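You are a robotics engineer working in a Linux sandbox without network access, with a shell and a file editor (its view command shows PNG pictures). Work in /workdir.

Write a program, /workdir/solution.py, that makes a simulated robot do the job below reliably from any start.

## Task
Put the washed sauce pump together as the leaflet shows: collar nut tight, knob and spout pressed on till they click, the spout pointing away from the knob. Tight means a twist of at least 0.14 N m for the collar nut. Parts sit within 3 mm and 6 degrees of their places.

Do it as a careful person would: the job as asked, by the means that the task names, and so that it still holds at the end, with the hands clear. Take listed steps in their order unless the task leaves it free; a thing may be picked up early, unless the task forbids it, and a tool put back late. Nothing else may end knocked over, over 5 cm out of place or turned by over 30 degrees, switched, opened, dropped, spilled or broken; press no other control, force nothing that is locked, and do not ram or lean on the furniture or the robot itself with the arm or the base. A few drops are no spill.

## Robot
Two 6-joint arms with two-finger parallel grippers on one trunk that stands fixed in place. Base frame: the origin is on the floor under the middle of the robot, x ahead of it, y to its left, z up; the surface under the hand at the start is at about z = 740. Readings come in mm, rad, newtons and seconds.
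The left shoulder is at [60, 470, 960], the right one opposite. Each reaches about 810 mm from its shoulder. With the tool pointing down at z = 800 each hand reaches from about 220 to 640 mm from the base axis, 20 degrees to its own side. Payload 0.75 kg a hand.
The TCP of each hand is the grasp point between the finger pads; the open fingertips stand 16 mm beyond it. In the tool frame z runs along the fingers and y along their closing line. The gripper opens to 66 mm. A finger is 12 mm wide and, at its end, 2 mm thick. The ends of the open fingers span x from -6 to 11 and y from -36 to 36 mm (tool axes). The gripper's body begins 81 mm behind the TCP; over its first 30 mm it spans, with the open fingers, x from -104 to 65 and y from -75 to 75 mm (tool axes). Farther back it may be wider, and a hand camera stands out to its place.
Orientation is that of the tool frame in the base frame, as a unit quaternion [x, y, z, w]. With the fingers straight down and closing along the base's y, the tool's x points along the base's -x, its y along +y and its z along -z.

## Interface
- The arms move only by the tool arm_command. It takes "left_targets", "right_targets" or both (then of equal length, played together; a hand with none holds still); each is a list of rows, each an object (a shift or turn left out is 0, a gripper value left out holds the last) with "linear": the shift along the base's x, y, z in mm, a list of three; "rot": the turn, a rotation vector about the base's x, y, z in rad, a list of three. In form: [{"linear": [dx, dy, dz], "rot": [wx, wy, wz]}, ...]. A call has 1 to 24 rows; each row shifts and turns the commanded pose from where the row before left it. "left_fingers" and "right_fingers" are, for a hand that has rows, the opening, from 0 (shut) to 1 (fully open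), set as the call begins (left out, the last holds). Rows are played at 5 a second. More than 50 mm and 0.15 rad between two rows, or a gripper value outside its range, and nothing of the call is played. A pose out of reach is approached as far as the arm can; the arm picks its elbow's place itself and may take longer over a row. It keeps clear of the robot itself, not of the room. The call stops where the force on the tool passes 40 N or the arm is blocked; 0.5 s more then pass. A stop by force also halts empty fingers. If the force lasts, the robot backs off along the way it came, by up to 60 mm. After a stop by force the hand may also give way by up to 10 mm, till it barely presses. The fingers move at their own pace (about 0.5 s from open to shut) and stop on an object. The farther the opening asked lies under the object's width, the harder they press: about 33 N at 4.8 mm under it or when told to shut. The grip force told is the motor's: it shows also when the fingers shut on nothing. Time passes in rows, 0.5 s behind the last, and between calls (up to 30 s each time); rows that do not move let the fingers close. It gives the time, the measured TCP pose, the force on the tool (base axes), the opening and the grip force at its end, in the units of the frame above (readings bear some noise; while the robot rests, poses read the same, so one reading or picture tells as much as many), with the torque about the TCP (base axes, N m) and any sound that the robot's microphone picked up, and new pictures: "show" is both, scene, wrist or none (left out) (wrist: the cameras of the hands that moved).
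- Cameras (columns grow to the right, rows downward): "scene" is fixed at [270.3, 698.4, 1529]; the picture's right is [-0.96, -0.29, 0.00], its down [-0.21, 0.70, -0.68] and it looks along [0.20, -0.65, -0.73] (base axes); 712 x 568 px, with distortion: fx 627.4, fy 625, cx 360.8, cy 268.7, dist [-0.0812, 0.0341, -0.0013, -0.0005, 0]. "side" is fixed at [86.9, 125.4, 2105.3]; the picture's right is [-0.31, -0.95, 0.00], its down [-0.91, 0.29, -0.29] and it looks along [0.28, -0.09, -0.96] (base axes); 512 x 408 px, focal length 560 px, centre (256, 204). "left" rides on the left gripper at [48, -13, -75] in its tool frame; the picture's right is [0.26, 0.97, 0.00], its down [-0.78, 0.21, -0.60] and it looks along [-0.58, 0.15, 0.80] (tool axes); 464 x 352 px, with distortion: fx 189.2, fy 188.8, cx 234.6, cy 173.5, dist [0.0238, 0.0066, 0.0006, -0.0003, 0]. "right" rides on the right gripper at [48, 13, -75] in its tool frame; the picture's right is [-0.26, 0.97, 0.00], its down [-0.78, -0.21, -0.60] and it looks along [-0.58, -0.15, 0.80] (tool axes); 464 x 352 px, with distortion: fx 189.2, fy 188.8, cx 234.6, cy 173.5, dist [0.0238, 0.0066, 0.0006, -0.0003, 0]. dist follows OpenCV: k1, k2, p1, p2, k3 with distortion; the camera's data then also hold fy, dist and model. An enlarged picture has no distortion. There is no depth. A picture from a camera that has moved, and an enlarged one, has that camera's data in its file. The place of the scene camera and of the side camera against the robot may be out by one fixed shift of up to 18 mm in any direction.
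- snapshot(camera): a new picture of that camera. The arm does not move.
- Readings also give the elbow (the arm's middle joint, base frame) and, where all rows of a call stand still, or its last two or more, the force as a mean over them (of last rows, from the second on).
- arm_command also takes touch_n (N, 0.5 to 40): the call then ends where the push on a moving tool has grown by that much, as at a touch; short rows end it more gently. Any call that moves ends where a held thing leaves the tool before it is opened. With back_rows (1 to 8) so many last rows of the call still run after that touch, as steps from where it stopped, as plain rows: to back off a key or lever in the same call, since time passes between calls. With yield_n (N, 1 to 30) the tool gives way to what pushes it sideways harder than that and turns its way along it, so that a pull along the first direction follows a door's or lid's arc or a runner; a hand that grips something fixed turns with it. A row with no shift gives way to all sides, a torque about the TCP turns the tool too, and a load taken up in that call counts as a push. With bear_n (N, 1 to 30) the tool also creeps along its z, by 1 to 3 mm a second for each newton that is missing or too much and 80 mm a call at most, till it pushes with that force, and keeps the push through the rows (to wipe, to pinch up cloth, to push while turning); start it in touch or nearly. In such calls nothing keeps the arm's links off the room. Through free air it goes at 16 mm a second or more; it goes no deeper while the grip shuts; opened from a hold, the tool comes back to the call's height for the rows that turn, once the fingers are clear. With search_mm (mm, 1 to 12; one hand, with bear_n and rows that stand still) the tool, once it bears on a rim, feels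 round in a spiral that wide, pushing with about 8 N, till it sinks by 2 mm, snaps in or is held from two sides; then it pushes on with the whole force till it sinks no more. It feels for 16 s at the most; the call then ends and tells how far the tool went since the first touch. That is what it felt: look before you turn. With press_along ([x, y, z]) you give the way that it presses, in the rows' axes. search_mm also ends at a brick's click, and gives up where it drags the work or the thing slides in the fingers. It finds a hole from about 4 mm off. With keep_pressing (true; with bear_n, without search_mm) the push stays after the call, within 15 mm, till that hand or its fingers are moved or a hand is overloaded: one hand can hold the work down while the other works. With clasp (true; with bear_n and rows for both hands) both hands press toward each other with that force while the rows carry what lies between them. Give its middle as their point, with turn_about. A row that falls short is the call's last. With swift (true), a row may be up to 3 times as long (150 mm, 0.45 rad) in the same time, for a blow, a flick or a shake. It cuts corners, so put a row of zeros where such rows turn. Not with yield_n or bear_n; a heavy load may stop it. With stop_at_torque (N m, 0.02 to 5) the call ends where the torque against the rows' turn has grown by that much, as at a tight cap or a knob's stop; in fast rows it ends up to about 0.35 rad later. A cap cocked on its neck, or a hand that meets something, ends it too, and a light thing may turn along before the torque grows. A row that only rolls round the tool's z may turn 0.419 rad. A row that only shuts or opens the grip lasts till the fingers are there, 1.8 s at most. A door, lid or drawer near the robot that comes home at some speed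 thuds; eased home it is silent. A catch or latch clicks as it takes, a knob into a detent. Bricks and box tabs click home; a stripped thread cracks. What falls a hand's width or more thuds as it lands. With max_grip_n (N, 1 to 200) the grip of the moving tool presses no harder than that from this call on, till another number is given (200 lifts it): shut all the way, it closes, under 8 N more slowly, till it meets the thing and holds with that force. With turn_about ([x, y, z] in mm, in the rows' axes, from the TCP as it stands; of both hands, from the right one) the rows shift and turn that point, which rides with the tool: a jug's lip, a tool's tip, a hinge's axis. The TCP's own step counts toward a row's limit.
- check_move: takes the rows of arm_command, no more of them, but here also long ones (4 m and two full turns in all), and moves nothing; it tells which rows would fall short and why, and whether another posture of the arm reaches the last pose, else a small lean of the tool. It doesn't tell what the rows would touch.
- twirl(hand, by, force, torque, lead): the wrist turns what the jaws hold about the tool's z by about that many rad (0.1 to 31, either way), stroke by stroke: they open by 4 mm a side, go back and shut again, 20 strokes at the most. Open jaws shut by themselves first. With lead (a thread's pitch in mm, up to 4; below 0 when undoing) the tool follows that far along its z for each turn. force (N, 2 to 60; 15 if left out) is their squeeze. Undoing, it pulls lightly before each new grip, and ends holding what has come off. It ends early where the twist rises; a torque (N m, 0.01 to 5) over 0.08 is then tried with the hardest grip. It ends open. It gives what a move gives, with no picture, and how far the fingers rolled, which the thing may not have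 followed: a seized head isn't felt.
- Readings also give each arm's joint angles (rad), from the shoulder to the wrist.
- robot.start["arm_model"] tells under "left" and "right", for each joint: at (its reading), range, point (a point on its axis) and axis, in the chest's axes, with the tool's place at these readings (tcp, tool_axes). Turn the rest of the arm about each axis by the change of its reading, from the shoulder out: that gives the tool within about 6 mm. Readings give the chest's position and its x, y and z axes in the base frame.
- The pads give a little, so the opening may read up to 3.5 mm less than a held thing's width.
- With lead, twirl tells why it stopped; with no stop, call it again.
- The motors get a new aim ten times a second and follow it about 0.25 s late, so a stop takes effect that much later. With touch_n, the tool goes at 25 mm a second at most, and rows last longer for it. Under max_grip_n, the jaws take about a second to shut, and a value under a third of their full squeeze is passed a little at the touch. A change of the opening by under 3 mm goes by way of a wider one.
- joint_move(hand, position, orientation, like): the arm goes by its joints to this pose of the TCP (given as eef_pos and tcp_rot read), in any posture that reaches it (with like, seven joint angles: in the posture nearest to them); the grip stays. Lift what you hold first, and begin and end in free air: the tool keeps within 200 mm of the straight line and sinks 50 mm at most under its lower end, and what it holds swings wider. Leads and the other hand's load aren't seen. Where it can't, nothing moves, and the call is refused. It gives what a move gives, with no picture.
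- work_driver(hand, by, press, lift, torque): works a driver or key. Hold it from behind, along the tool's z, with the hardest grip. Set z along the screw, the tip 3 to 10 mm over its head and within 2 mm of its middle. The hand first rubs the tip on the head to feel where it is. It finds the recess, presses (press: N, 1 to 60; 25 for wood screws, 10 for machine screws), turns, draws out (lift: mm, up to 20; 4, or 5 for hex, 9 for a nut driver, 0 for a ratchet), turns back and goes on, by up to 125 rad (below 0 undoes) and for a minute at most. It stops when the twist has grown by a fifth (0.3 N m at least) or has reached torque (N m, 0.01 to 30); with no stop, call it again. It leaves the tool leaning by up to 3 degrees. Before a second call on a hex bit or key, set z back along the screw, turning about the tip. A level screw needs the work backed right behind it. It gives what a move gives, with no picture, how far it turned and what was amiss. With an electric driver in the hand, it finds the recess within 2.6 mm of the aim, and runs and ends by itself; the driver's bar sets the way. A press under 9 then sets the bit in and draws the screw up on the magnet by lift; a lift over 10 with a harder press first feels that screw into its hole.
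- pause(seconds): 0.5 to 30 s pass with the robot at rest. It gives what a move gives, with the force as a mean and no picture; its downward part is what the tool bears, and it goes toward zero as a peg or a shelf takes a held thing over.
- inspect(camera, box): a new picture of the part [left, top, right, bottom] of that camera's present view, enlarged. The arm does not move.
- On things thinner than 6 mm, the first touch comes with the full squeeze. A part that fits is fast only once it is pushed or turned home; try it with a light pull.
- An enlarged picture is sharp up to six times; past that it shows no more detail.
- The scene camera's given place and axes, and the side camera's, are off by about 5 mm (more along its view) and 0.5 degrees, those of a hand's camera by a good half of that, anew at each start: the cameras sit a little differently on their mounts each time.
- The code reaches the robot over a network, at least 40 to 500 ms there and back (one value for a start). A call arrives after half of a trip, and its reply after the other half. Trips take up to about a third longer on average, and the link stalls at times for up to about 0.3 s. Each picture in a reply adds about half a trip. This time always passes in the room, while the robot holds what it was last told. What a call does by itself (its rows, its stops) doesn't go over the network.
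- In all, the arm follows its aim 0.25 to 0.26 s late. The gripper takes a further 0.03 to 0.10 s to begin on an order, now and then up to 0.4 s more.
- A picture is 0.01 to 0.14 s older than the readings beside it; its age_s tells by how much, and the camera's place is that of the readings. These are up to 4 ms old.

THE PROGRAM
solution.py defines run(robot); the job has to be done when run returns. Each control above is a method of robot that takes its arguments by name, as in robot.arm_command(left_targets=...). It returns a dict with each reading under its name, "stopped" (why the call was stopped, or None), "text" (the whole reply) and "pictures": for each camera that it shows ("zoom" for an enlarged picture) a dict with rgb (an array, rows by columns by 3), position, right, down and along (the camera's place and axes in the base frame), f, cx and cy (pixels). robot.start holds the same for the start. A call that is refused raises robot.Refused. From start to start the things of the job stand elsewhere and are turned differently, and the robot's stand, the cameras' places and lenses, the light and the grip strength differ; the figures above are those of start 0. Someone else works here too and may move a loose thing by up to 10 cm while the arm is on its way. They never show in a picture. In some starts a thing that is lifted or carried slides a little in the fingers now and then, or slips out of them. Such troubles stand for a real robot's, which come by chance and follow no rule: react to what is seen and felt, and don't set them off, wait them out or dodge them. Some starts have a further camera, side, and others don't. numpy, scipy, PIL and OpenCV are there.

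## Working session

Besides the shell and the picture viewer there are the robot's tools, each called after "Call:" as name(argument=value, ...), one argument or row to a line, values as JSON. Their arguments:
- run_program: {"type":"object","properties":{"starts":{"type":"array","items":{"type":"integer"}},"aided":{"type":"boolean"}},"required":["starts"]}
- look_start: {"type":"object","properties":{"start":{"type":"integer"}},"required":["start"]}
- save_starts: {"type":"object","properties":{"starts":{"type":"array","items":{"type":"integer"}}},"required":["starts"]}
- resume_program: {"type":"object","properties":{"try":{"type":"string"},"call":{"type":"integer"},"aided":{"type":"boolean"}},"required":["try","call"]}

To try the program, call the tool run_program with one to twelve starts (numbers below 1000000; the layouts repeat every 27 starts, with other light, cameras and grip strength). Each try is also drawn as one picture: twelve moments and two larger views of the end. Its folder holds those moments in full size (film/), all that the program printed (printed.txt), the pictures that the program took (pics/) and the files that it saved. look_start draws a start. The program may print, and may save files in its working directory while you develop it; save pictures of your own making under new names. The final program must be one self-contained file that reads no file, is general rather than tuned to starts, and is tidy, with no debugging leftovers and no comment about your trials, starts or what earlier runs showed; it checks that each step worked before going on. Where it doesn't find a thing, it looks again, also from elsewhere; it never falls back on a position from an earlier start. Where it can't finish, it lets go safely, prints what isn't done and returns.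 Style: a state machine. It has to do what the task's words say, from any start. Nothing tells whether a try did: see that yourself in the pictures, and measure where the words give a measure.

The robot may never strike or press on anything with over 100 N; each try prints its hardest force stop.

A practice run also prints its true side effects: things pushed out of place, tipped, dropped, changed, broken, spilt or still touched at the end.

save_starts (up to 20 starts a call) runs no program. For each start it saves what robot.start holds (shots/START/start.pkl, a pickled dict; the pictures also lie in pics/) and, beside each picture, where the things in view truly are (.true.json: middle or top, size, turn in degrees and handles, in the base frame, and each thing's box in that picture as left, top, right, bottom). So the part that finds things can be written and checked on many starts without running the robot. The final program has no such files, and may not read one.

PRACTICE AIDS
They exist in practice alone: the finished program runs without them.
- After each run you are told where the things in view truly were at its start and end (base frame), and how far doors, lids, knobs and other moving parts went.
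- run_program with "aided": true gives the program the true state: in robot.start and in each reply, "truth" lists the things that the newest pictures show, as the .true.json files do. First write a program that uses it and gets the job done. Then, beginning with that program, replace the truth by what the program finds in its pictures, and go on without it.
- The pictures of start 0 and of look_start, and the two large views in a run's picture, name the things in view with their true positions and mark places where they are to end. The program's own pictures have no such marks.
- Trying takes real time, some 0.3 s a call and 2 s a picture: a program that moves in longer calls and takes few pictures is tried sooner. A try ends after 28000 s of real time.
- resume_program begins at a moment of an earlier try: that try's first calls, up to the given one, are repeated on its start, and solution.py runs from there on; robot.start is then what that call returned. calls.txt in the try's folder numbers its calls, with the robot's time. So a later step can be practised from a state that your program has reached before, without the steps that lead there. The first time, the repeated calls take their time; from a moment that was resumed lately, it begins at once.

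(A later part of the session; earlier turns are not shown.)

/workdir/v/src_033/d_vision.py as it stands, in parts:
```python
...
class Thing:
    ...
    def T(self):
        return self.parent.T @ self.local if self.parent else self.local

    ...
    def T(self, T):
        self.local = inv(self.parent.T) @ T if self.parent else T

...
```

Call:
run_program(
  starts=[108,111,114,117,120,123,126,107],
  aided=false,
)

```text
start 108: the program ran to its end; ended at 1539 s after 694 calls; force stops 0; side effects: none; picture: runs/033_start108/film.png
truly, at the start (base frame, mm): pump body middle [448.0, -167.0, 808.0], turned -40.0 degrees; jar lid middle [524.0, 284.0, 768.0], turned 103.0 degrees; valve ball middle [390.0, -42.0, 766.0], turned 90.0 degrees; valve ball middle [390.0, -95.0, 766.0], turned 90.0 degrees; pump spring middle [529.0, 161.0, 774.0], turned 3.0 degrees; pump plunger middle [310.0, 368.0, 787.0], turned 118.0 degrees; portion ring middle [590.0, -123.0, 758.0], turned -50.0 degrees; portion ring middle [317.0, 142.0, 746.0], turned 1.0 degrees; collar nut middle [316.0, 47.0, 760.0], turned -180.0 degrees; plunger knob middle [287.0, 216.0, 751.0], turned -90.0 degrees; pump spout middle [610.0, 49.0, 764.0], turned -89.0 degrees; sauce jar middle [525.0, 50.0, 799.0], turned -90.0 degrees; draining board middle [475.0, 50.0, 757.0], turned -90.0 degrees
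truly, at the end (base frame, mm): pump body middle [521.0, 22.0, 816.0], turned -88.0 degrees; jar lid middle [521.0, 21.0, 856.0], turned -88.0 degrees; valve ball middle [521.0, 45.0, 787.0], turned -67.0 degrees; pump spring middle [521.0, 46.0, 808.0], turned 77.0 degrees; pump plunger middle [521.0, 45.0, 878.0], turned -28.0 degrees; portion ring middle [521.0, 45.0, 884.0], turned -75.0 degrees; portion ring middle [521.0, 45.0, 896.0], turned -47.0 degrees; collar nut middle [521.0, 45.0, 864.0], turned -58.0 degrees; plunger knob middle [521.0, 45.0, 924.0], turned 113.0 degrees; pump spout middle [523.0, -41.0, 888.0], turned -88.0 degrees; red napkin middle [386.0, 506.0, 765.0], its own corners [[406.0, 493.0, 743.0], [313.0, 586.0, 743.0], [307.0, 543.0, 743.0], [381.0, 459.0, 743.0]], 24% lying open; folded teal t-shirt middle [478.0, -514.0, 769.0], turned -89.0 degrees; folded teal t-shirt middle [495.0, -509.0, 749.0], turned -91.0 degrees
The pump is put together: the collar nut took 0.26 N m, knob and spout clicked.

start 111: the program ran to its end; ended at 1357 s after 688 calls; force stops 0; side effects: none; picture: runs/033_start111/film.png
truly, at the start (base frame, mm): pump body middle [571.0, -272.0, 808.0], turned -166.0 degrees; jar lid middle [591.0, 155.0, 768.0], turned -96.0 degrees; valve ball middle [440.0, -192.0, 766.0], turned 90.0 degrees; valve ball middle [440.0, -245.0, 766.0], turned 90.0 degrees; pump spring middle [367.0, -17.0, 762.0], turned 34.0 degrees; pump plunger middle [447.0, -154.0, 799.0], turned 39.0 degrees; portion ring middle [495.0, 170.0, 758.0], turned -26.0 degrees; portion ring middle [479.0, 104.0, 758.0], turned 136.0 degrees; collar nut middle [390.0, 76.0, 766.0], turned -103.0 degrees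; plunger knob middle [402.0, 200.0, 763.0], turned -18.0 degrees; pump spout middle [543.0, -396.0, 764.0], turned -166.0 degrees; sauce jar middle [575.0, -100.0, 799.0], turned -90.0 degrees; draining board middle [525.0, -100.0, 757.0], turned -90.0 degrees
truly, at the end (base frame, mm): pump body middle [576.0, -98.0, 816.0], turned -90.0 degrees; jar lid middle [575.0, -100.0, 856.0], turned -90.0 degrees; pump spring middle [575.0, -75.0, 808.0], turned -9.0 degrees; pump plunger middle [576.0, -74.0, 878.0], turned -13.0 degrees; portion ring middle [576.0, -75.0, 896.0], turned 78.0 degrees; portion ring middle [576.0, -75.0, 884.0], turned 108.0 degrees; collar nut middle [576.0, -74.0, 864.0], turned -158.0 degrees; plunger knob middle [576.0, -74.0, 924.0], turned -121.0 degrees; pump spout middle [576.0, -161.0, 888.0], turned -91.0 degrees; red napkin middle [436.0, 356.0, 765.0], its own corners [[456.0, 343.0, 743.0], [363.0, 436.0, 743.0], [357.0, 393.0, 743.0], [432.0, 308.0, 743.0]], 24% lying open
The pump is put together: the collar nut took 0.25 N m, knob and spout clicked.

start 114: the program ran to its end; ended at 1521 s after 633 calls; force stops 0; side effects: none; picture: runs/033_start114/film.png
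truly, at the start (base frame, mm): pump body middle [561.0, -184.0, 808.0], turned -63.0 degrees; jar lid middle [572.0, 195.0, 768.0], turned 150.0 degrees; valve ball middle [390.0, -92.0, 766.0], turned 90.0 degrees; valve ball middle [390.0, -145.0, 766.0], turned 90.0 degrees; pump spring middle [388.0, 332.0, 764.0], turned -180.0 degrees; pump plunger middle [606.0, 22.0, 799.0], turned -121.0 degrees; portion ring middle [313.0, 240.0, 746.0], turned -5.0 degrees; portion ring middle [346.0, -122.0, 758.0], turned 17.0 degrees; collar nut middle [370.0, 6.0, 766.0], turned -120.0 degrees; plunger knob middle [299.0, 68.0, 751.0], turned 110.0 degrees; pump spout middle [330.0, -225.0, 762.0], turned -1.0 degrees; sauce jar middle [525.0, 0.0, 799.0], turned -90.0 degrees; draining board middle [475.0, 0.0, 757.0], turned -90.0 degrees; red napkin middle [386.0, 456.0, 765.0], its own corners [[406.0, 443.0, 743.0], [313.0, 536.0, 743.0], [307.0, 493.0, 743.0], [382.0, 408.0, 743.0]], 24% lying open
truly, at the end (base frame, mm): pump body middle [479.0, 4.0, 816.0], turned -90.0 degrees; jar lid middle [479.0, 3.0, 856.0], turned -88.0 degrees; pump spring middle [478.0, 28.0, 808.0], turned 36.0 degrees; pump plunger middle [479.0, 28.0, 878.0], turned -74.0 degrees; portion ring middle [479.0, 28.0, 896.0], turned 162.0 degrees; portion ring middle [479.0, 28.0, 884.0], turned 162.0 degrees; collar nut middle [479.0, 28.0, 864.0], turned -79.0 degrees; plunger knob middle [479.0, 28.0, 924.0], turned -110.0 degrees; pump spout middle [480.0, -59.0, 888.0], turned -88.0 degrees; red napkin middle [386.0, 456.0, 765.0], its own corners [[406.0, 443.0, 743.0], [313.0, 536.0, 743.0], [307.0, 493.0, 743.0], [382.0, 408.0, 743.0]], 24% lying open; folded teal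 t-shirt middle [478.0, -564.0, 769.0], turned -89.0 degrees
The pump is put together: the collar nut took 0.27 N m, knob and spout clicked.

start 117: the program ran to its end; ended at 2223 s after 954 calls; force stops 0; side effects: none; picture: runs/033_start117/film.png
truly, at the start (base frame, mm): pump body middle [626.0, -260.0, 808.0], turned -79.0 degrees; jar lid middle [608.0, 220.0, 768.0], turned -5.0 degrees; valve ball middle [440.0, -92.0, 766.0], turned 90.0 degrees; valve ball middle [440.0, -145.0, 766.0], turned 90.0 degrees; pump spring middle [351.0, 157.0, 762.0], turned 9.0 degrees; pump plunger middle [486.0, 203.0, 799.0], turned 41.0 degrees; portion ring middle [463.0, 262.0, 758.0], turned -46.0 degrees; portion ring middle [502.0, -254.0, 758.0], turned 30.0 degrees; collar nut middle [388.0, -147.0, 766.0], turned -116.0 degrees; plunger knob middle [394.0, 268.0, 763.0], turned 167.0 degrees; pump spout middle [392.0, -246.0, 762.0], turned 66.0 degrees; draining board middle [525.0, 0.0, 757.0], turned -90.0 degrees; sauce jar middle [575.0, 0.0, 799.0], turned -90.0 degrees
truly, at the end (base frame, mm): pump body middle [576.0, 2.0, 816.0], turned -91.0 degrees; jar lid middle [576.0, 1.0, 856.0], turned -90.0 degrees; valve ball middle [576.0, 26.0, 787.0], turned 134.0 degrees; valve ball middle [575.0, -29.0, 841.0], turned -158.0 degrees; pump spring middle [576.0, 27.0, 808.0], turned 100.0 degrees; pump plunger middle [576.0, 25.0, 878.0], turned -21.0 degrees; portion ring middle [463.0, 262.0, 758.0], turned -46.0 degrees; portion ring middle [649.0, -3.0, 762.0], turned 20.0 degrees; collar nut middle [576.0, 26.0, 864.0], turned -93.0 degrees; plunger knob middle [394.0, 268.0, 763.0], turned 167.0 degrees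; pump spout middle [392.0, -246.0, 762.0], turned 66.0 degrees
Not fitted: ring, ring, knob, spout. Last trouble: neither hand can get at the ring.

start 120: the program ran to its end; ended at 1479 s after 711 calls; force stops 0; side effects: none; picture: runs/033_start120/film.png
truly, at the start (base frame, mm): pump body middle [590.0, -204.0, 808.0], turned 140.0 degrees; jar lid middle [703.0, 270.0, 768.0], turned -124.0 degrees; valve ball middle [490.0, -42.0, 766.0], turned 90.0 degrees; valve ball middle [490.0, -95.0, 766.0], turned 90.0 degrees; pump spring middle [393.0, 117.0, 762.0], turned 115.0 degrees; pump plunger middle [364.0, -38.0, 747.0], turned 84.0 degrees; portion ring middle [452.0, -127.0, 758.0], turned 94.0 degrees; portion ring middle [527.0, -87.0, 758.0], turned -72.0 degrees; collar nut middle [532.0, 216.0, 766.0], turned -21.0 degrees; plunger knob middle [454.0, 253.0, 763.0], turned -111.0 degrees; pump spout middle [435.0, -191.0, 760.0], turned -48.0 degrees; draining board middle [575.0, 50.0, 757.0], turned -90.0 degrees; sauce jar middle [625.0, 50.0, 799.0], turned -90.0 degrees
truly, at the end (base frame, mm): pump body middle [622.0, 52.0, 816.0], turned -93.0 degrees; jar lid middle [622.0, 51.0, 856.0], turned -93.0 degrees; pump spring middle [624.0, 76.0, 808.0], turned 35.0 degrees; pump plunger middle [624.0, 76.0, 878.0], turned -60.0 degrees; portion ring middle [624.0, 76.0, 896.0], turned 132.0 degrees; portion ring middle [624.0, 76.0, 884.0], turned -48.0 degrees; collar nut middle [624.0, 76.0, 864.0], turned -110.0 degrees; plunger knob middle [624.0, 76.0, 924.0], turned 150.0 degrees; pump spout middle [620.0, -11.0, 888.0], turned -91.0 degrees; red napkin middle [486.0, 506.0, 765.0], its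 own corners [[506.0, 493.0, 743.0], [413.0, 586.0, 743.0], [407.0, 543.0, 743.0], [482.0, 458.0, 743.0]], 24% lying open
The pump is put together: the collar nut took 0.39 N m, knob and spout clicked.

start 123: the program ran to its end; ended at 1318 s after 639 calls; force stops 0; side effects: none; picture: runs/033_start123/film.png
truly, at the start (base frame, mm): pump body middle [691.0, -225.0, 759.0], turned 114.0 degrees; jar lid middle [535.0, 55.0, 768.0], turned -90.0 degrees; valve ball middle [390.0, -242.0, 766.0], turned 90.0 degrees; valve ball middle [390.0, -295.0, 766.0], turned 90.0 degrees; pump spring middle [370.0, -207.0, 774.0], turned 136.0 degrees; pump plunger middle [628.0, 77.0, 787.0], turned 61.0 degrees; portion ring middle [364.0, -77.0, 758.0], turned 76.0 degrees; portion ring middle [595.0, -394.0, 758.0], turned 57.0 degrees; collar nut middle [316.0, 100.0, 760.0], turned -161.0 degrees; plunger knob middle [446.0, 175.0, 754.0], turned -4.0 degrees; pump spout middle [378.0, -411.0, 764.0], turned 86.0 degrees; draining board middle [475.0, -150.0, 757.0], turned -90.0 degrees; sauce jar middle [525.0, -150.0, 799.0], turned -90.0 degrees; red napkin middle [386.0, 306.0, 765.0], its own corners [[406.0, 293.0, 743.0], [313.0, 386.0, 743.0], [307.0, 343.0, 743.0], [382.0, 258.0, 743.0]], 24% lying open; folded teal t-shirt middle [478.0, -714.0, 769.0], turned -89.0 degrees
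truly, at the end (base frame, mm): pump body middle [526.0, -148.0, 816.0], turned -90.0 degrees; jar lid middle [526.0, -149.0, 856.0], turned -91.0 degrees; pump spring middle [526.0, -125.0, 808.0], turned 176.0 degrees; pump plunger middle [527.0, -124.0, 878.0], turned 10.0 degrees; portion ring middle [527.0, -125.0, 884.0], turned 57.0 degrees; portion ring middle [527.0, -125.0, 896.0], turned 111.0 degrees; collar nut middle [526.0, -124.0, 864.0], turned 138.0 degrees; plunger knob middle [527.0, -124.0, 924.0], turned -134.0 degrees; pump spout middle [525.0, -211.0, 888.0], turned -92.0 degrees; red napkin middle [386.0, 306.0, 765.0], its own corners [[406.0, 293.0, 743.0], [313.0, 386.0, 743.0], [307.0, 343.0, 743.0], [382.0, 258.0, 743.0]], 24% lying open
The pump is put together: the collar nut took 0.24 N m, knob and spout clicked.

start 126: the program ran to its end; ended at 1293 s after 661 calls; force stops 0; side effects: none; picture: runs/033_start126/film.png
truly, at the start (base frame, mm): pump body middle [476.0, -316.0, 808.0], turned 35.0 degrees; jar lid middle [585.0, 155.0, 768.0], turned -90.0 degrees; valve ball middle [440.0, -142.0, 766.0], turned 90.0 degrees; valve ball middle [440.0, -195.0, 766.0], turned 90.0 degrees; pump spring middle [347.0, 226.0, 762.0], turned -169.0 degrees; pump plunger middle [663.0, 182.0, 799.0], turned 99.0 degrees; portion ring middle [387.0, 51.0, 758.0], turned -116.0 degrees; portion ring middle [366.0, -59.0, 746.0], turned -177.0 degrees; collar nut middle [615.0, -191.0, 766.0], turned 50.0 degrees; plunger knob middle [370.0, 105.0, 754.0], turned 25.0 degrees; pump spout middle [377.0, -370.0, 751.0], turned -28.0 degrees; draining board middle [525.0, -50.0, 757.0], turned -90.0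 degrees; sauce jar middle [575.0, -50.0, 799.0], turned -90.0 degrees; red napkin middle [436.0, 406.0, 765.0], its own corners [[456.0, 393.0, 743.0], [363.0, 486.0, 743.0], [357.0, 444.0, 743.0], [431.0, 359.0, 743.0]], 24% lying open
truly, at the end (base frame, mm): pump body middle [576.0, -49.0, 816.0], turned -90.0 degrees; jar lid middle [575.0, -49.0, 856.0], turned -90.0 degrees; pump spring middle [577.0, -26.0, 808.0], turned 86.0 degrees; pump plunger middle [576.0, -26.0, 878.0], turned 56.0 degrees; portion ring middle [577.0, -25.0, 884.0], turned -70.0 degrees; portion ring middle [577.0, -25.0, 896.0], turned -134.0 degrees; collar nut middle [576.0, -25.0, 864.0], turned 39.0 degrees; plunger knob middle [576.0, -26.0, 924.0], turned 144.0 degrees; pump spout middle [576.0, -112.0, 888.0], turned -90.0 degrees; red napkin middle [436.0, 406.0, 765.0], its own corners [[456.0, 393.0, 743.0], [363.0, 486.0, 743.0], [357.0, 444.0, 743.0], [431.0, 359.0, 743.0]], 24% lying open
The pump is put together: the collar nut took 0.37 N m, knob and spout clicked.

start 107: the program ran to its end; ended at 1830 s after 887 calls; force stops 0; side effects: none; picture: runs/033_start107/film.png
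truly, at the start (base frame, mm): pump body middle [623.0, -219.0, 808.0], turned -64.0 degrees; jar lid middle [674.0, 286.0, 767.0], turned 157.0 degrees; valve ball middle [440.0, -42.0, 766.0], turned 90.0 degrees; valve ball middle [440.0, -95.0, 766.0], turned 90.0 degrees; pump spring middle [399.0, 108.0, 774.0], turned 153.0 degrees; pump plunger middle [489.0, 235.0, 799.0], turned -170.0 degrees; portion ring middle [546.0, 369.0, 752.0], turned 162.0 degrees; portion ring middle [365.0, 258.0, 746.0], turned 126.0 degrees; collar nut middle [368.0, -30.0, 760.0], turned 23.0 degrees; plunger knob middle [500.0, 330.0, 763.0], turned -179.0 degrees; pump spout middle [401.0, -173.0, 762.0], turned 127.0 degrees; draining board middle [525.0, 50.0, 757.0], turned -90.0 degrees; sauce jar middle [575.0, 50.0, 799.0], turned -90.0 degrees
truly, at the end (base frame, mm): pump body middle [576.0, 52.0, 816.0], turned -91.0 degrees; jar lid middle [576.0, 50.0, 856.0], turned -90.0 degrees; valve ball middle [576.0, 75.0, 787.0], turned 37.0 degrees; valve ball middle [575.0, 20.0, 841.0], turned 12.0 degrees; pump spring middle [576.0, 76.0, 808.0], turned 116.0 degrees; pump plunger middle [576.0, 75.0, 878.0], turned -60.0 degrees; portion ring middle [577.0, 75.0, 896.0], turned 9.0 degrees; portion ring middle [577.0, 75.0, 884.0], turned 90.0 degrees; collar nut middle [576.0, 75.0, 864.0], turned 142.0 degrees; plunger knob middle [576.0, 75.0, 924.0], turned 103.0 degrees; pump spout middle [575.0, -11.0, 888.0], turned -90.0 degrees; red napkin middle [436.0, 506.0, 765.0], its own corners [[456.0, 493.0, 743.0], [363.0, 586.0, 743.0], [357.0, 544.0, 743.0], [431.0, 459.0, 743.0]], 24% lying open
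The pump is put together: the collar nut took 0.28 N m, knob and spout clicked.
```

```bash
cd /workdir; ls runs/033_start117 | head; ls runs/033_start117/pics | wc -l; sed -n '1,5p' runs/033_start117/calls.txt | cut -c1-200; grep -n "stopped\|left the\|heard" runs/033_start117/calls.txt | head; grep -n joint_move runs/033_start117/calls.txt | cut -c1-40 | tr '\n' ';' | cut -c1-2500
```

```text
calls.txt
film
film.png
pics
printed.txt
solution.py
876
1 3.3 s joint_move
2 5.4 s joint_move
3 5.6 s inspect
4 5.9 s inspect
5 6.3 s inspect
1:1 3.3 s joint_move;2:2 5.4 s joint_move;27:27 66.2 s joint_move;84:84 182.0 s joint_move;115:115 245.2 s joint_move;144:144 306.2 s joint_move;150:150 327.4 s joint_move;185:185 401.9 s joint_move;191:191 421.3 s joint_move;221:221 485.9 s joint_move;261:261 597.6 s joint_move;310:310 679.6 s joint_move;492:492 990.1 s joint_move;587:587 1174.4 s joint_move;590:590 1182.1 s joint_move;613:613 1221.1 s joint_move;623:623 1258.0 s joint_move;633:633 1282.1 s joint_move;642:642 1326.6 s joint_move;665:665 1366.8 s joint_move;675:675 1405.9 s joint_move;685:685 1429.3 s joint_move;694:694 1480.9 s joint_move;717:717 1520.5 s joint_move;727:727 1556.6 s joint_move;737:737 1579.7 s joint_move;746:746 1630.8 s joint_move;769:769 1665.7 s joint_move;779:779 1702.9 s joint_move;789:789 1726.0 s joint_move;798:798 1776.9 s joint_move;821:821 1812.0 s joint_move;831:831 1849.0 s joint_move;841:841 1872.1 s joint_move;850:850 1923.5 s joint_move;873:873 1962.0 s joint_move;883:883 2000.1 s joint_move;893:893 2023.5 s joint_move;902:902 2074.4 s joint_move;925:925 2108.6 s joint_move;935:935 2148.7 s joint_move;945:945 2172.1 s joint_move;954:954 2222.7 s joint_move;
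```

View /workdir/runs/033_start117/film.png

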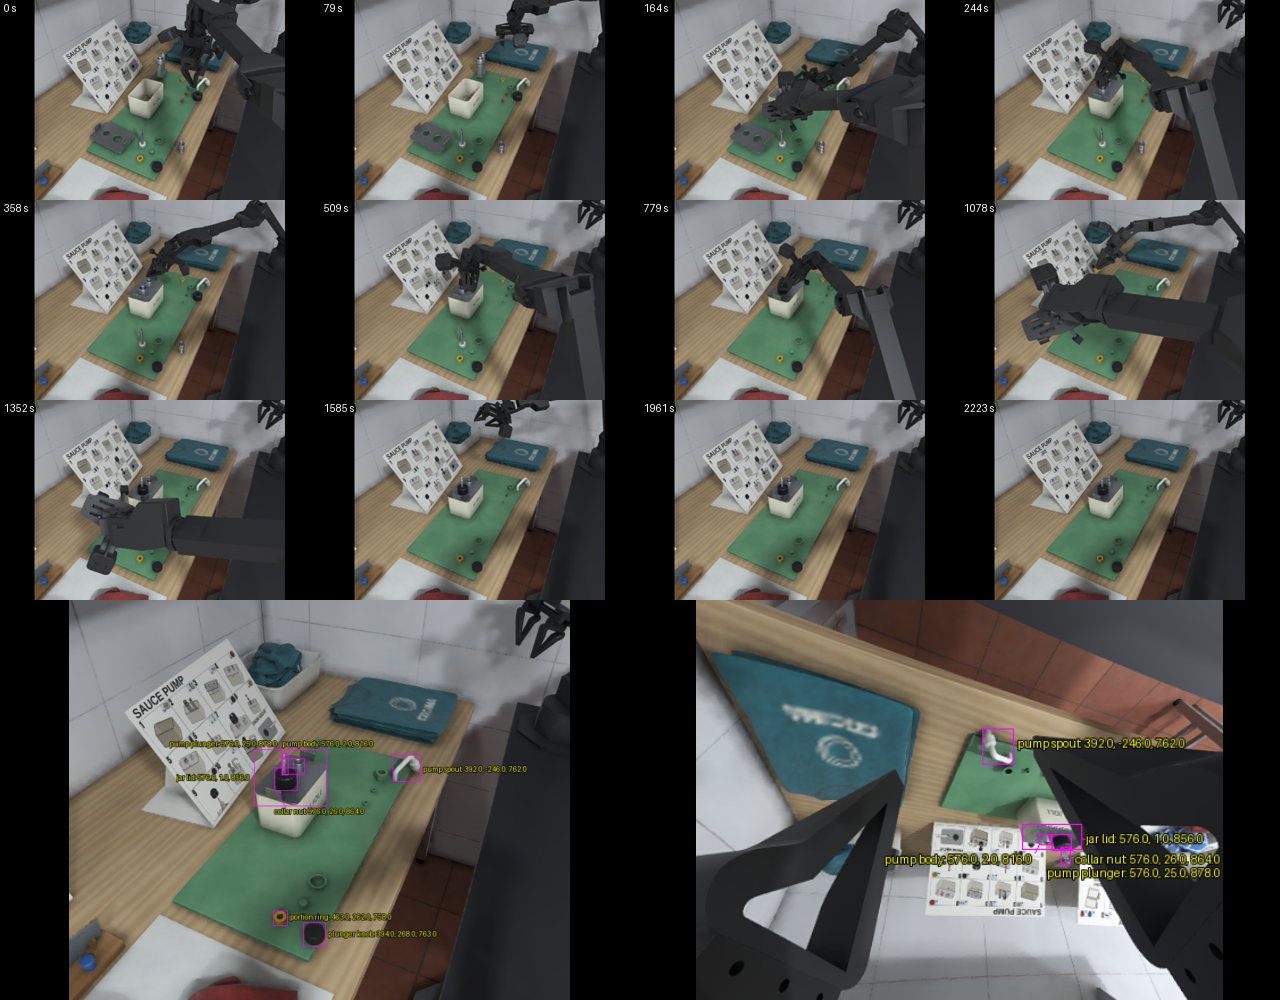

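```bash
cd /workdir && ls runs/033_start117/pics | grep png | sed -n '150,260p' | tr '\n' ' '; sed -n '492,592p' runs/033_start117/calls.txt | awk '{printf "%s:%s:%s ", $1,$2,substr($4,1,3)}'; cat runs/033_start117/pics/$(ls runs/033_start117/pics | grep json | sed -n 200p); cat dev/mont.py
```

```text
332_zoom.png 334_zoom.png 335_zoom.png 337_zoom.png 338_zoom.png 344_zoom.png 345_zoom.png 349_left.png 351_zoom.png 361_zoom.png 370_zoom.png 379_zoom.png 389_zoom.png 398_zoom.png 408_zoom.png 417_zoom.png 426_zoom.png 436_zoom.png 446_zoom.png 455_zoom.png 471_zoom.png 489_zoom.png 508_zoom.png 514_left.png 517_left.png 519_left.png 521_left.png 523_left.png 528_left.png 530_right.png 531_zoom.png 532_zoom.png 533_zoom.png 539_right.png 540_zoom.png 542_right.png 543_zoom.png 546_right.png 547_zoom.png 549_zoom.png 553_zoom.png 555_right.png 561_right.png 562_zoom.png 564_zoom.png 568_zoom.png 571_right.png 575_left.png 576_zoom.png 577_zoom.png 578_zoom.png 581_zoom.png 582_zoom.png 586_zoom.png 587_zoom.png 590_zoom.png 591_zoom.png 593_zoom.png 594_zoom.png 597_zoom.png 598_zoom.png 600_zoom.png 601_zoom.png 604_zoom.png 605_zoom.png 608_right.png 609_zoom.png 610_zoom.png 614_zoom.png 615_zoom.png 619_zoom.png 620_zoom.png 623_zoom.png 624_zoom.png 629_zoom.png 630_zoom.png 638_zoom.png 639_zoom.png 640_zoom.png 641_zoom.png 642_zoom.png 643_zoom.png 644_zoom.png 645_zoom.png 646_zoom.png 647_zoom.png 648_zoom.png 649_zoom.png 650_zoom.png 654_left.png 655_zoom.png 656_zoom.png 657_zoom.png 658_zoom.png 664_right.png 665_zoom.png 666_zoom.png 667_zoom.png 668_zoom.png 674_left.png 675_zoom.png 677_zoom.png 678_zoom.png 679_zoom.png 685_right.png 686_zoom.png 687_zoom.png 692_zoom.png 693_zoom.png 694_zoom.png 695_zoom.png 492:990.1:joi 493:995.7:arm 494:998.5:arm 495:998.7:sna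 496:1000.4:ins 497:1006.7:arm 498:1006.9:sna 499:1009.3:ins 500:1018.9:arm 501:1019.1:sna 502:1020.4:ins 503:1024.1:arm 504:1024.3:ins 505:1026.0:arm 506:1027.5:arm 507:1029.2:arm 508:1029.5:ins 509:1033.3:arm 510:1033.6:sna 511:1036.5:arm 512:1038.1:arm 513:1039.5:arm 514:1041.4:arm 515:1050.7:arm 516:1050.9:sna 517:1052.7:ins 518:1057.3:arm 519:1057.5:ins 520:1059.3:arm 521:1061.0:arm 522:1062.7:arm 523:1062.9:ins 524:1069.0:arm 525:1070.7:arm 526:1070.9:sna 527:1077.7:arm 528:1080.1:arm 529:1080.3:sna 530:1083.9:ins 531:1085.5:ins 532:1085.8:ins 533:1089.7:arm 534:1091.1:arm 535:1091.3:ins 536:1091.5:ins 537:1094.7:arm 538:1096.2:arm 539:1097.5:arm 540:1097.7:ins 541:1098.0:ins 542:1101.2:arm 543:1102.5:arm 544:1102.7:ins 545:1103.1:ins 546:1106.8:arm 547:1107.0:ins 548:1107.3:ins 549:1111.1:arm 550:1112.4:arm 551:1112.6:ins 552:1113.0:ins 553:1116.3:arm 554:1116.5:ins 555:1116.8:ins 556:1120.1:arm 557:1121.5:arm 558:1121.7:ins 559:1122.0:ins 560:1125.1:arm 561:1128.0:arm 562:1128.2:sna 563:1129.2:ins 564:1129.5:ins 565:1133.6:arm 566:1134.9:arm 567:1135.1:ins 568:1135.4:ins 569:1139.2:arm 570:1140.5:arm 571:1142.1:arm 572:1142.3:ins 573:1142.6:ins 574:1146.6:arm 575:1147.9:arm 576:1148.2:ins 577:1148.5:ins 578:1155.0:arm 579:1156.7:arm 580:1158.0:arm 581:1159.8:arm 582:1160.1:ins 583:1161.5:ins 584:1165.5:arm 585:1171.1:arm 586:1173.5:arm 587:1174.4:joi 588:1180.0:arm 589:1181.2:arm 590:1182.1:joi 591:1182.3:ins 592:1182.6:ins {"position": [428.2, 249.7, 989.5], "right": [0.7181, 0.6833, -0.1323], "down": [0.2942, -0.1256, 0.9474], "along": [0.6308, -0.7192, -0.2912], "f": 1100.1, "cx": 322.2, "cy": 133.5, "age_s": 0.086}import sys,cv2,numpy as np
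def mont(ims,cols,out,w=None,labels=None):
    ims=[cv2.imread(i) if isinstance(i,str) else i for i in ims]
    if w: ims=[cv2.resize(i,(w,int(i.shape[0]*w/i.shape[1])),interpolation=cv2.INTER_AREA if w<i.shape[1] else cv2.INTER_CUBIC) for i in ims]
    H=max(i.shape[0] for i in ims);W=max(i.shape[1] for i in ims)
    rows=(len(ims)+cols-1)//cols
    M=np.zeros((rows*H,cols*W,3),np.uint8)
    for k,i in enumerate(ims):
        if i.ndim==2: i=cv2.cvtColor(i,cv2.COLOR_GRAY2BGR)
        i=i.copy()
        if labels: cv2.putText(i,str(labels[k]),(3,14),0,0.5,(0,255,255),1)
        M[k//cols*H:k//cols*H+i.shape[0],k%cols*W:k%cols*W+i.shape[1]]=i
    cv2.imwrite(out,M)
if __name__=='__main__':
    out,cols,w=sys.argv[1],int(sys.argv[2]),int(sys.argv[3])
    fs=sys.argv[4:]
    mont(fs,cols,out,w or None,[f.split('/')[1][-8:]+':'+f.split('/')[-1][:-4] for f in fs])
```

```bash
cd /workdir && P=runs/033_start117/pics; python3 dev/mont.py v/a.png 6 250 $(for n in 549 553 562 564 568 577 578 581 582 586 587 590 591 604 605 609 610 614 615 619 623 624 629 630; do ls $P/${n}_*.png; done)
```

```text
(no output)
```

View /workdir/v/a.png

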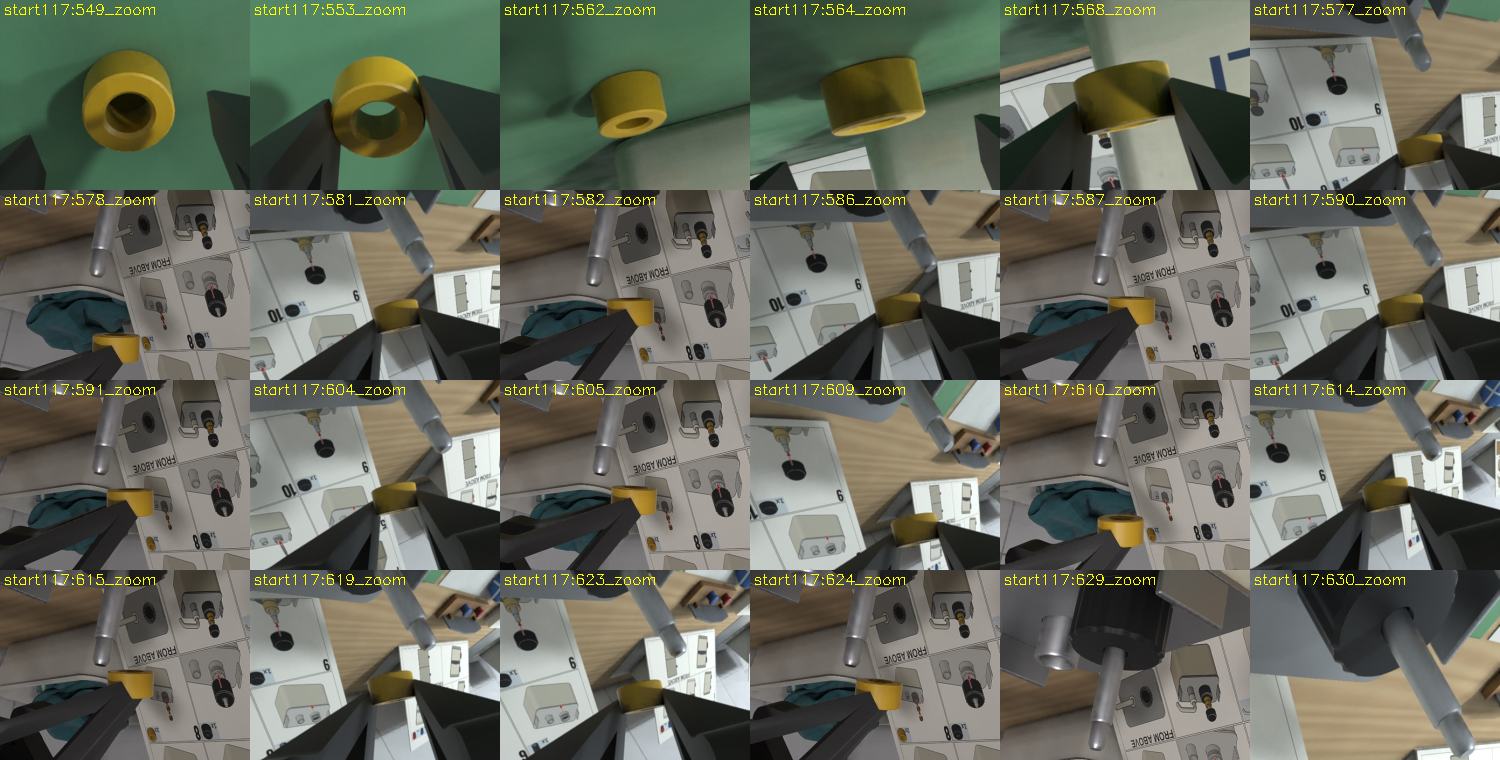

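```bash
cd /workdir && P=runs/033_start117/pics; python3 dev/mont.py v/a.png 5 300 $(for n in 344 345 351 398 455 489 508 531 532 533 571 575 576 577 578; do ls $P/${n}_*.png; done); sed -n '/^class Camera/,/^def /p' src/d_vision.py; sed -n '/^def track/,/^def [a-z]*(/p' src/d_vision.py
```

```text
class Camera:
    """One of the robot's cameras, which can be asked for pictures."""

    def __init__(self, robot, name, eye):
        self.robot, self.name, self.eye = robot, name, eye
        self.first = View(robot.start["pictures"][name], eye)

    def whole(self, screens):
        return View(self.robot.snapshot(camera=self.name)["pictures"][self.name], self.eye, screens)

    def window(self, points):
        uv = np.clip(self.first.project(points)[0], 0, self.first.size)
        return uv.min(0), uv.max(0)

    def enlarge(self, middle, share):
        size = np.ceil(self.first.size * np.clip(share, 1 / 6, 1))
        corner = np.clip(np.rint(middle - size / 2), 0, self.first.size - size)
        window = np.r_[corner, corner + size].astype(int).tolist()
        return self.robot.inspect(camera=self.name, box=window)["pictures"]["zoom"]

    def close_up(self, points, screens):
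        low, high = self.window(points)
        return View(self.enlarge((low + high) / 2, max((high - low) / self.first.size)), self.eye, screens)

    def mosaic(self, points, mm_a_pixel, screens):
        """One sharp view of all these points, put together from enlarged pictures."""
        (low, high), size = self.window(points), self.first.size
        share = np.clip(mm_a_pixel * self.first.f[0] / self.first.project(points.mean(0))[1], 1 / 6, 1)
        counts = np.ceil((high - low + 1) / (0.93 * share * size)).astype(int)
        tiles = [self.enlarge(low + (high - low) * (np.array(cell) + 0.5) / counts, share) for cell in np.ndindex(*counts)]
        f = tiles[0]["f"]
        centres = [np.array([tile["cx"], tile["cy"]]) * f / tile["f"] for tile in tiles]
        centre = np.max(centres, 0)
        total = np.zeros((*(centre - np.min(centres, 0) + size).astype(int)[::-1], 4), np.float32)
        for tile, own in zip(tiles, centres):
            fade = np.float32(np.outer(*map(np.hanning, tile["rgb"].shape[:2])) + 1e-4)[..., None]
            total += cv2.warpAffine(np.dstack([tile["rgb"] * fade, fade]), np.c_[np.eye(2) * f / tile["f"], centre - own],
                                    total.shape[1::-1], borderMode=cv2.BORDER_REPLICATE)
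        rgb = (total[..., :3] / total[..., 3:]).astype(np.uint8)
        return View({"rgb": rgb, "f": f, "cx": centre[0], "cy": centre[1]}, self.eye, screens)
def track(views, things, mover, frame, mm, degrees, tries=500):
    """Fits a mover that may be off by about so many mm and degrees along and round the axes of a frame."""
    scale = max(view.scale(frame[:3, 3]) for view in views)
    steps = steps_at(mover.T, frame, 2 * scatter(tries, mm, degrees))
    poses = [mover.T] + hunt(views, things, mover, steps, max(3, round(1.2 * scale)), 2)
    reaches = [max(3, round(r * scale)) for r in (2.4, 1.6, 1, 0.8)]
    return best_fit(views, things, mover, poses, spread_at(mover.T, frame, mm, degrees), reaches)


class Camera:
    """One of the robot's cameras, which can be asked for pictures."""

    def __init__(self, robot, name, eye):
        self.robot, self.name, self.eye = robot, name, eye
        self.first = View(robot.start["pictures"][name], eye)

    def whole(self, screens):
        return View(self.robot.snapshot(camera=self.name)["pictures"][self.name], self.eye, screens)

    def window(self, points):
        uv = np.clip(self.first.project(points)[0], 0, self.first.size)
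        return uv.min(0), uv.max(0)

    def enlarge(self, middle, share):
        size = np.ceil(self.first.size * np.clip(share, 1 / 6, 1))
        corner = np.clip(np.rint(middle - size / 2), 0, self.first.size - size)
        window = np.r_[corner, corner + size].astype(int).tolist()
        return self.robot.inspect(camera=self.name, box=window)["pictures"]["zoom"]

    def close_up(self, points, screens):
        low, high = self.window(points)
        return View(self.enlarge((low + high) / 2, max((high - low) / self.first.size)), self.eye, screens)

    def mosaic(self, points, mm_a_pixel, screens):
        """One sharp view of all these points, put together from enlarged pictures."""
        (low, high), size = self.window(points), self.first.size
        share = np.clip(mm_a_pixel * self.first.f[0] / self.first.project(points.mean(0))[1], 1 / 6, 1)
        counts = np.ceil((high - low + 1) / (0.93 * share * size)).astype(int)
        tiles = [self.enlarge(low + (high - low) * (np.array(cell) + 0.5) / counts, share) for cell in np.ndindex(*counts)]
        f = tiles[0]["f"]
        centres = [np.array([tile["cx"], tile["cy"]]) * f / tile["f"] for tile in tiles]
        centre = np.max(centres, 0)
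        total = np.zeros((*(centre - np.min(centres, 0) + size).astype(int)[::-1], 4), np.float32)
        for tile, own in zip(tiles, centres):
            fade = np.float32(np.outer(*map(np.hanning, tile["rgb"].shape[:2])) + 1e-4)[..., None]
            total += cv2.warpAffine(np.dstack([tile["rgb"] * fade, fade]), np.c_[np.eye(2) * f / tile["f"], centre - own],
                                    total.shape[1::-1], borderMode=cv2.BORDER_REPLICATE)
        rgb = (total[..., :3] / total[..., 3:]).astype(np.uint8)
        return View({"rgb": rgb, "f": f, "cx": centre[0], "cy": centre[1]}, self.eye, screens)
```

View /workdir/v/a.png

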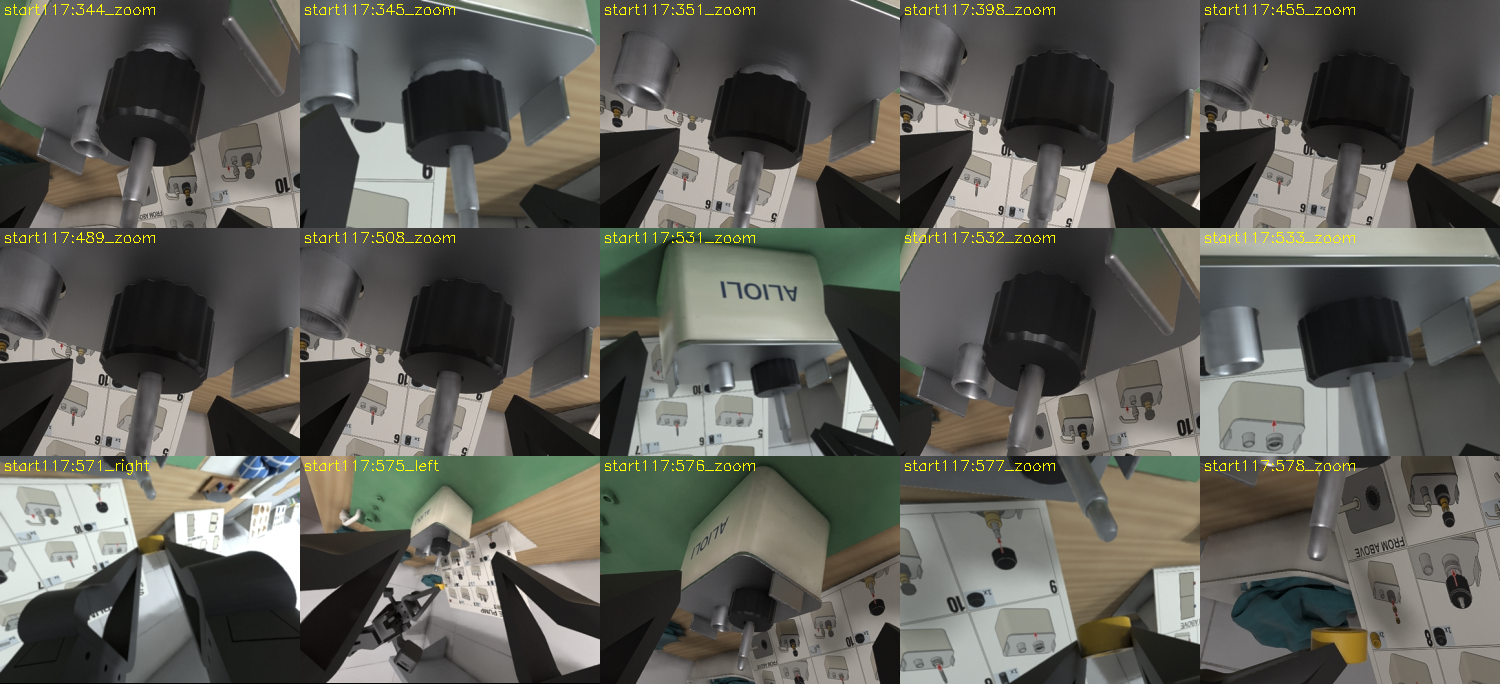

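```bash
cd /workdir && cat dev/t_gauge.py; sed -n 1,45p dev/h.py; cat > /tmp/t4.py <<'EOF'
import glob,re,os,collections,numpy as np
D=collections.defaultdict(list)
for d in sorted(glob.glob('/workdir/runs/0[23][0189]*')):
    if not os.path.exists(d+'/log.txt') or d.split('/')[-1]<'028': continue
    for l in open(d+'/log.txt'):
        w=l.split()
        if 'real=' in l: part=w[2]
        if len(w)>5 and w[1]=='gauge': D[part].append([int(x) for x in w[2:6]]+[int(d.split('/')[-1][:3]),int(d.split('start')[1]),int(w[0])])
for p,v in D.items():
    v=np.array(v);print(p,len(v),*[f"| z{(c==0).sum()} {np.percentile(c[c>0],[0,1,5,50]).astype(int)}" for c in v.T[:4]])
    print('    ',[tuple(int(x) for x in r) for r in v if max(r[1],r[2])<55 or 0<r[1]<45 or 0<r[2]<40][:14])
EOF
python3 /tmp/t4.py
```

```text
exec(open('/workdir/dev/rp.py').read())
for a in sys.argv[1:]:
    r,n=a.split(':');n=int(n);d=rdir(r)
    cks=[f for f in sorted(glob.glob(d+'/ck/*')) if int(os.path.basename(f)[:3])<n and f.endswith(('put.pkl','carry.pkl'))]
    if not cks or not os.path.exists(f'{d}/rec/{n:03d}.pkl'): print(a,'no rec');continue
    job=replay(r,os.path.basename(cks[-1])[:-4])
    old=Worker.gauge
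    def g(A,*x):
        old(A,*x)
        if SPY.n>=n: raise SystemExit
    Worker.gauge=g
    try: job.state()
    except BaseException as e:
        if not isinstance(e,SystemExit): print(repr(e)[:100])
    Worker.gauge=old;SPY.log.flush()
    for f in d+'/log.txt','/workdir/v/rp/log.txt':
        print(a,*[re.sub(' +',' ',l.strip()) for l in open(f) if l.split()[:2]==[str(n),'gauge']])
    print('    next',[re.sub(' +',' ',l.strip()) for l in open(d+'/log.txt') if l.split()[1:2]==['gauge'] and int(l.split()[0])>n][:1])
import pickle,time,os,json,re,traceback,types
np.set_printoptions(precision=1,suppress=True,linewidth=220)
_G=globals()
class _Pk(pickle.Pickler):
    def persistent_id(self,o):
        if isinstance(o,Spy): return 'robot'
        if isinstance(o,Shape): return ('F',FINGERS.index(o)) if o in FINGERS else ('L',LIMBS.index(o)) if o in LIMBS[:2] else [k for k,v in _G.items() if v is o][0]
        if isinstance(o,type) and _G.get(o.__name__) is o and o.__module__==Job.__module__: return o.__name__
def _load(f,robot):
    u=type('U',(pickle.Unpickler,),dict(persistent_load=lambda s,k: robot if k=='robot' else (FINGERS if k[0]=='F' else LIMBS)[k[1]] if isinstance(k,tuple) else _G[k]))(open(f,'rb'));return u.load()
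def overlay(view,things,scale=1.5):
    im=(255*(view.rgb[:,:,::-1]/255)**.65).astype(np.uint8);scale=min(scale,1400/im.shape[1])
    im=cv2.warpAffine(im,np.array([[scale,0,0],[0,scale,0.]]),tuple((view.size*scale).astype(int)),flags=cv2.INTER_CUBIC)
    for l in outlines([view],things,160):
        for p,b in zip(l.pixels()[0],l.border): cv2.circle(im,tuple(int(x) for x in p*scale*16),14,(0,0,255) if b else (255,255,0),-1,cv2.LINE_AA,4)
    return im
class Spy:
    def __init__(s,robot,n=0,out='.',rec=None):
        s.r,s.n,s.out,s.rec,s.views,s.job,s.truth,s.t=robot,n,out,rec,[],None,{},0;s.start=robot and robot.start
        for d in('ck','rec','dbg'): os.makedirs(f'{out}/{d}',exist_ok=True)
        s.log=open(f'{out}/log.txt','w');_G['SPY']=s
    def flush(s):
        for n,v in s.views:
            if s.job and s.job.scene: s.job.scene.screen([v]);cv2.imwrite(f'{s.out}/dbg/{n:03d}.jpg',overlay(v,s.job.scene.things+[f for a in s.job.arms for f in a.fingers if not a.parked]))
            if s.job and s.job.scene: pickle.dump(dict(eye=v.eye.T,things=[(getattr(t,'name','board'),t.T,t.parent is v.eye.parent) for t in s.job.scene.things],fingers=[f.T for a in s.job.arms for f in a.fingers if not a.parked]),open(f'{s.out}/dbg/{n:03d}.pkl','wb'))
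        s.views=[]
    def __getattr__(s,name):
        if name.startswith('__'): raise AttributeError(name)
        if name=='Refused': return s.r.Refused if s.r else ZeroDivisionError
        def call(**k):
            if name not in('inspect','snapshot'): s.flush()
            s.n+=1
            if s.rec:
                nm,k0,r=pickle.load(open(f'{s.rec}/rec/{s.n:03d}.pkl','rb'))
                if nm!=name: raise SystemExit(f'replay diverged at {s.n}: {name} vs {nm}')
            else:
                r=getattr(s.r,name)(**k);pickle.dump((name,k,dict(r)),open(f'{s.out}/rec/{s.n:03d}.pkl','wb'))
            s.t=r.get('t',s.t)
            if r.get('truth'): s.truth=r['truth']
            odd=[l for l in r.get('text','').split('\n') if l and not re.match(r'(t|left_\w+|right_\w+|\w+_joint angles|chest \w+):|.*picture|.*of its own|.*joints allow|taken|stops so far|.*mean force',l)]
            if odd: P('   !',' / '.join(odd)[:300])
            return r
        return call
def P(*a): QUIET or print(f'{SPY.n:3d}',*[f'{x:.2f}' if isinstance(x,float) else x for x in a],file=SPY.log,flush=True)
def st(a,b): s=step_to(a,b);return f'{s[:3]}{s[3:]/DEG}'
pump 175 | z0 [58 60 65 76] | z0 [53 53 55 75] | z5 [55 62 71 84] | z0 [65 66 73 86]
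     []
lid 96 | z0 [64 67 74 83] | z0 [63 63 67 82] | z0 [35 49 56 78] | z0 [58 62 67 80]
     [(75, 70, 35, 87, 31, 67, 135)]
ball 166 | z0 [78 79 84 90] | z69 [ 5  6 33 82] | z0 [65 68 74 85] | z0 [55 58 62 74]
     [(92, 5, 84, 83, 28, 47, 230), (90, 7, 81, 80, 28, 47, 236), (90, 34, 86, 73, 29, 56, 155), (91, 28, 88, 76, 29, 56, 158), (86, 32, 86, 88, 30, 62, 190), (93, 31, 86, 64, 31, 67, 201)]
spring 102 | z0 [62 62 65 73] | z0 [45 46 53 75] | z0 [76 77 79 85] | z0 [61 61 63 77]
     []
plunger 88 | z0 [64 64 70 80] | z0 [61 62 64 82] | z4 [65 65 68 82] | z0 [58 58 62 78]
     []
collar 173 | z0 [63 64 71 79] | z0 [64 65 70 87] | z0 [67 67 70 79] | z0 [57 60 67 81]
     []
ring 160 | z0 [80 82 85 90] | z0 [77 78 82 89] | z0 [71 76 78 86] | z0 [70 71 74 85]
     []
knob 82 | z0 [76 76 78 87] | z0 [60 60 75 88] | z0 [73 75 79 85] | z0 [70 74 78 84]
     []
spout 170 | z0 [38 49 57 71] | z0 [22 33 60 77] | z0 [60 68 75 85] | z0 [70 71 75 83]
     [(45, 22, 76, 81, 29, 13, 601), (38, 34, 77, 84, 29, 13, 619), (64, 33, 76, 70, 29, 53, 744)]
```

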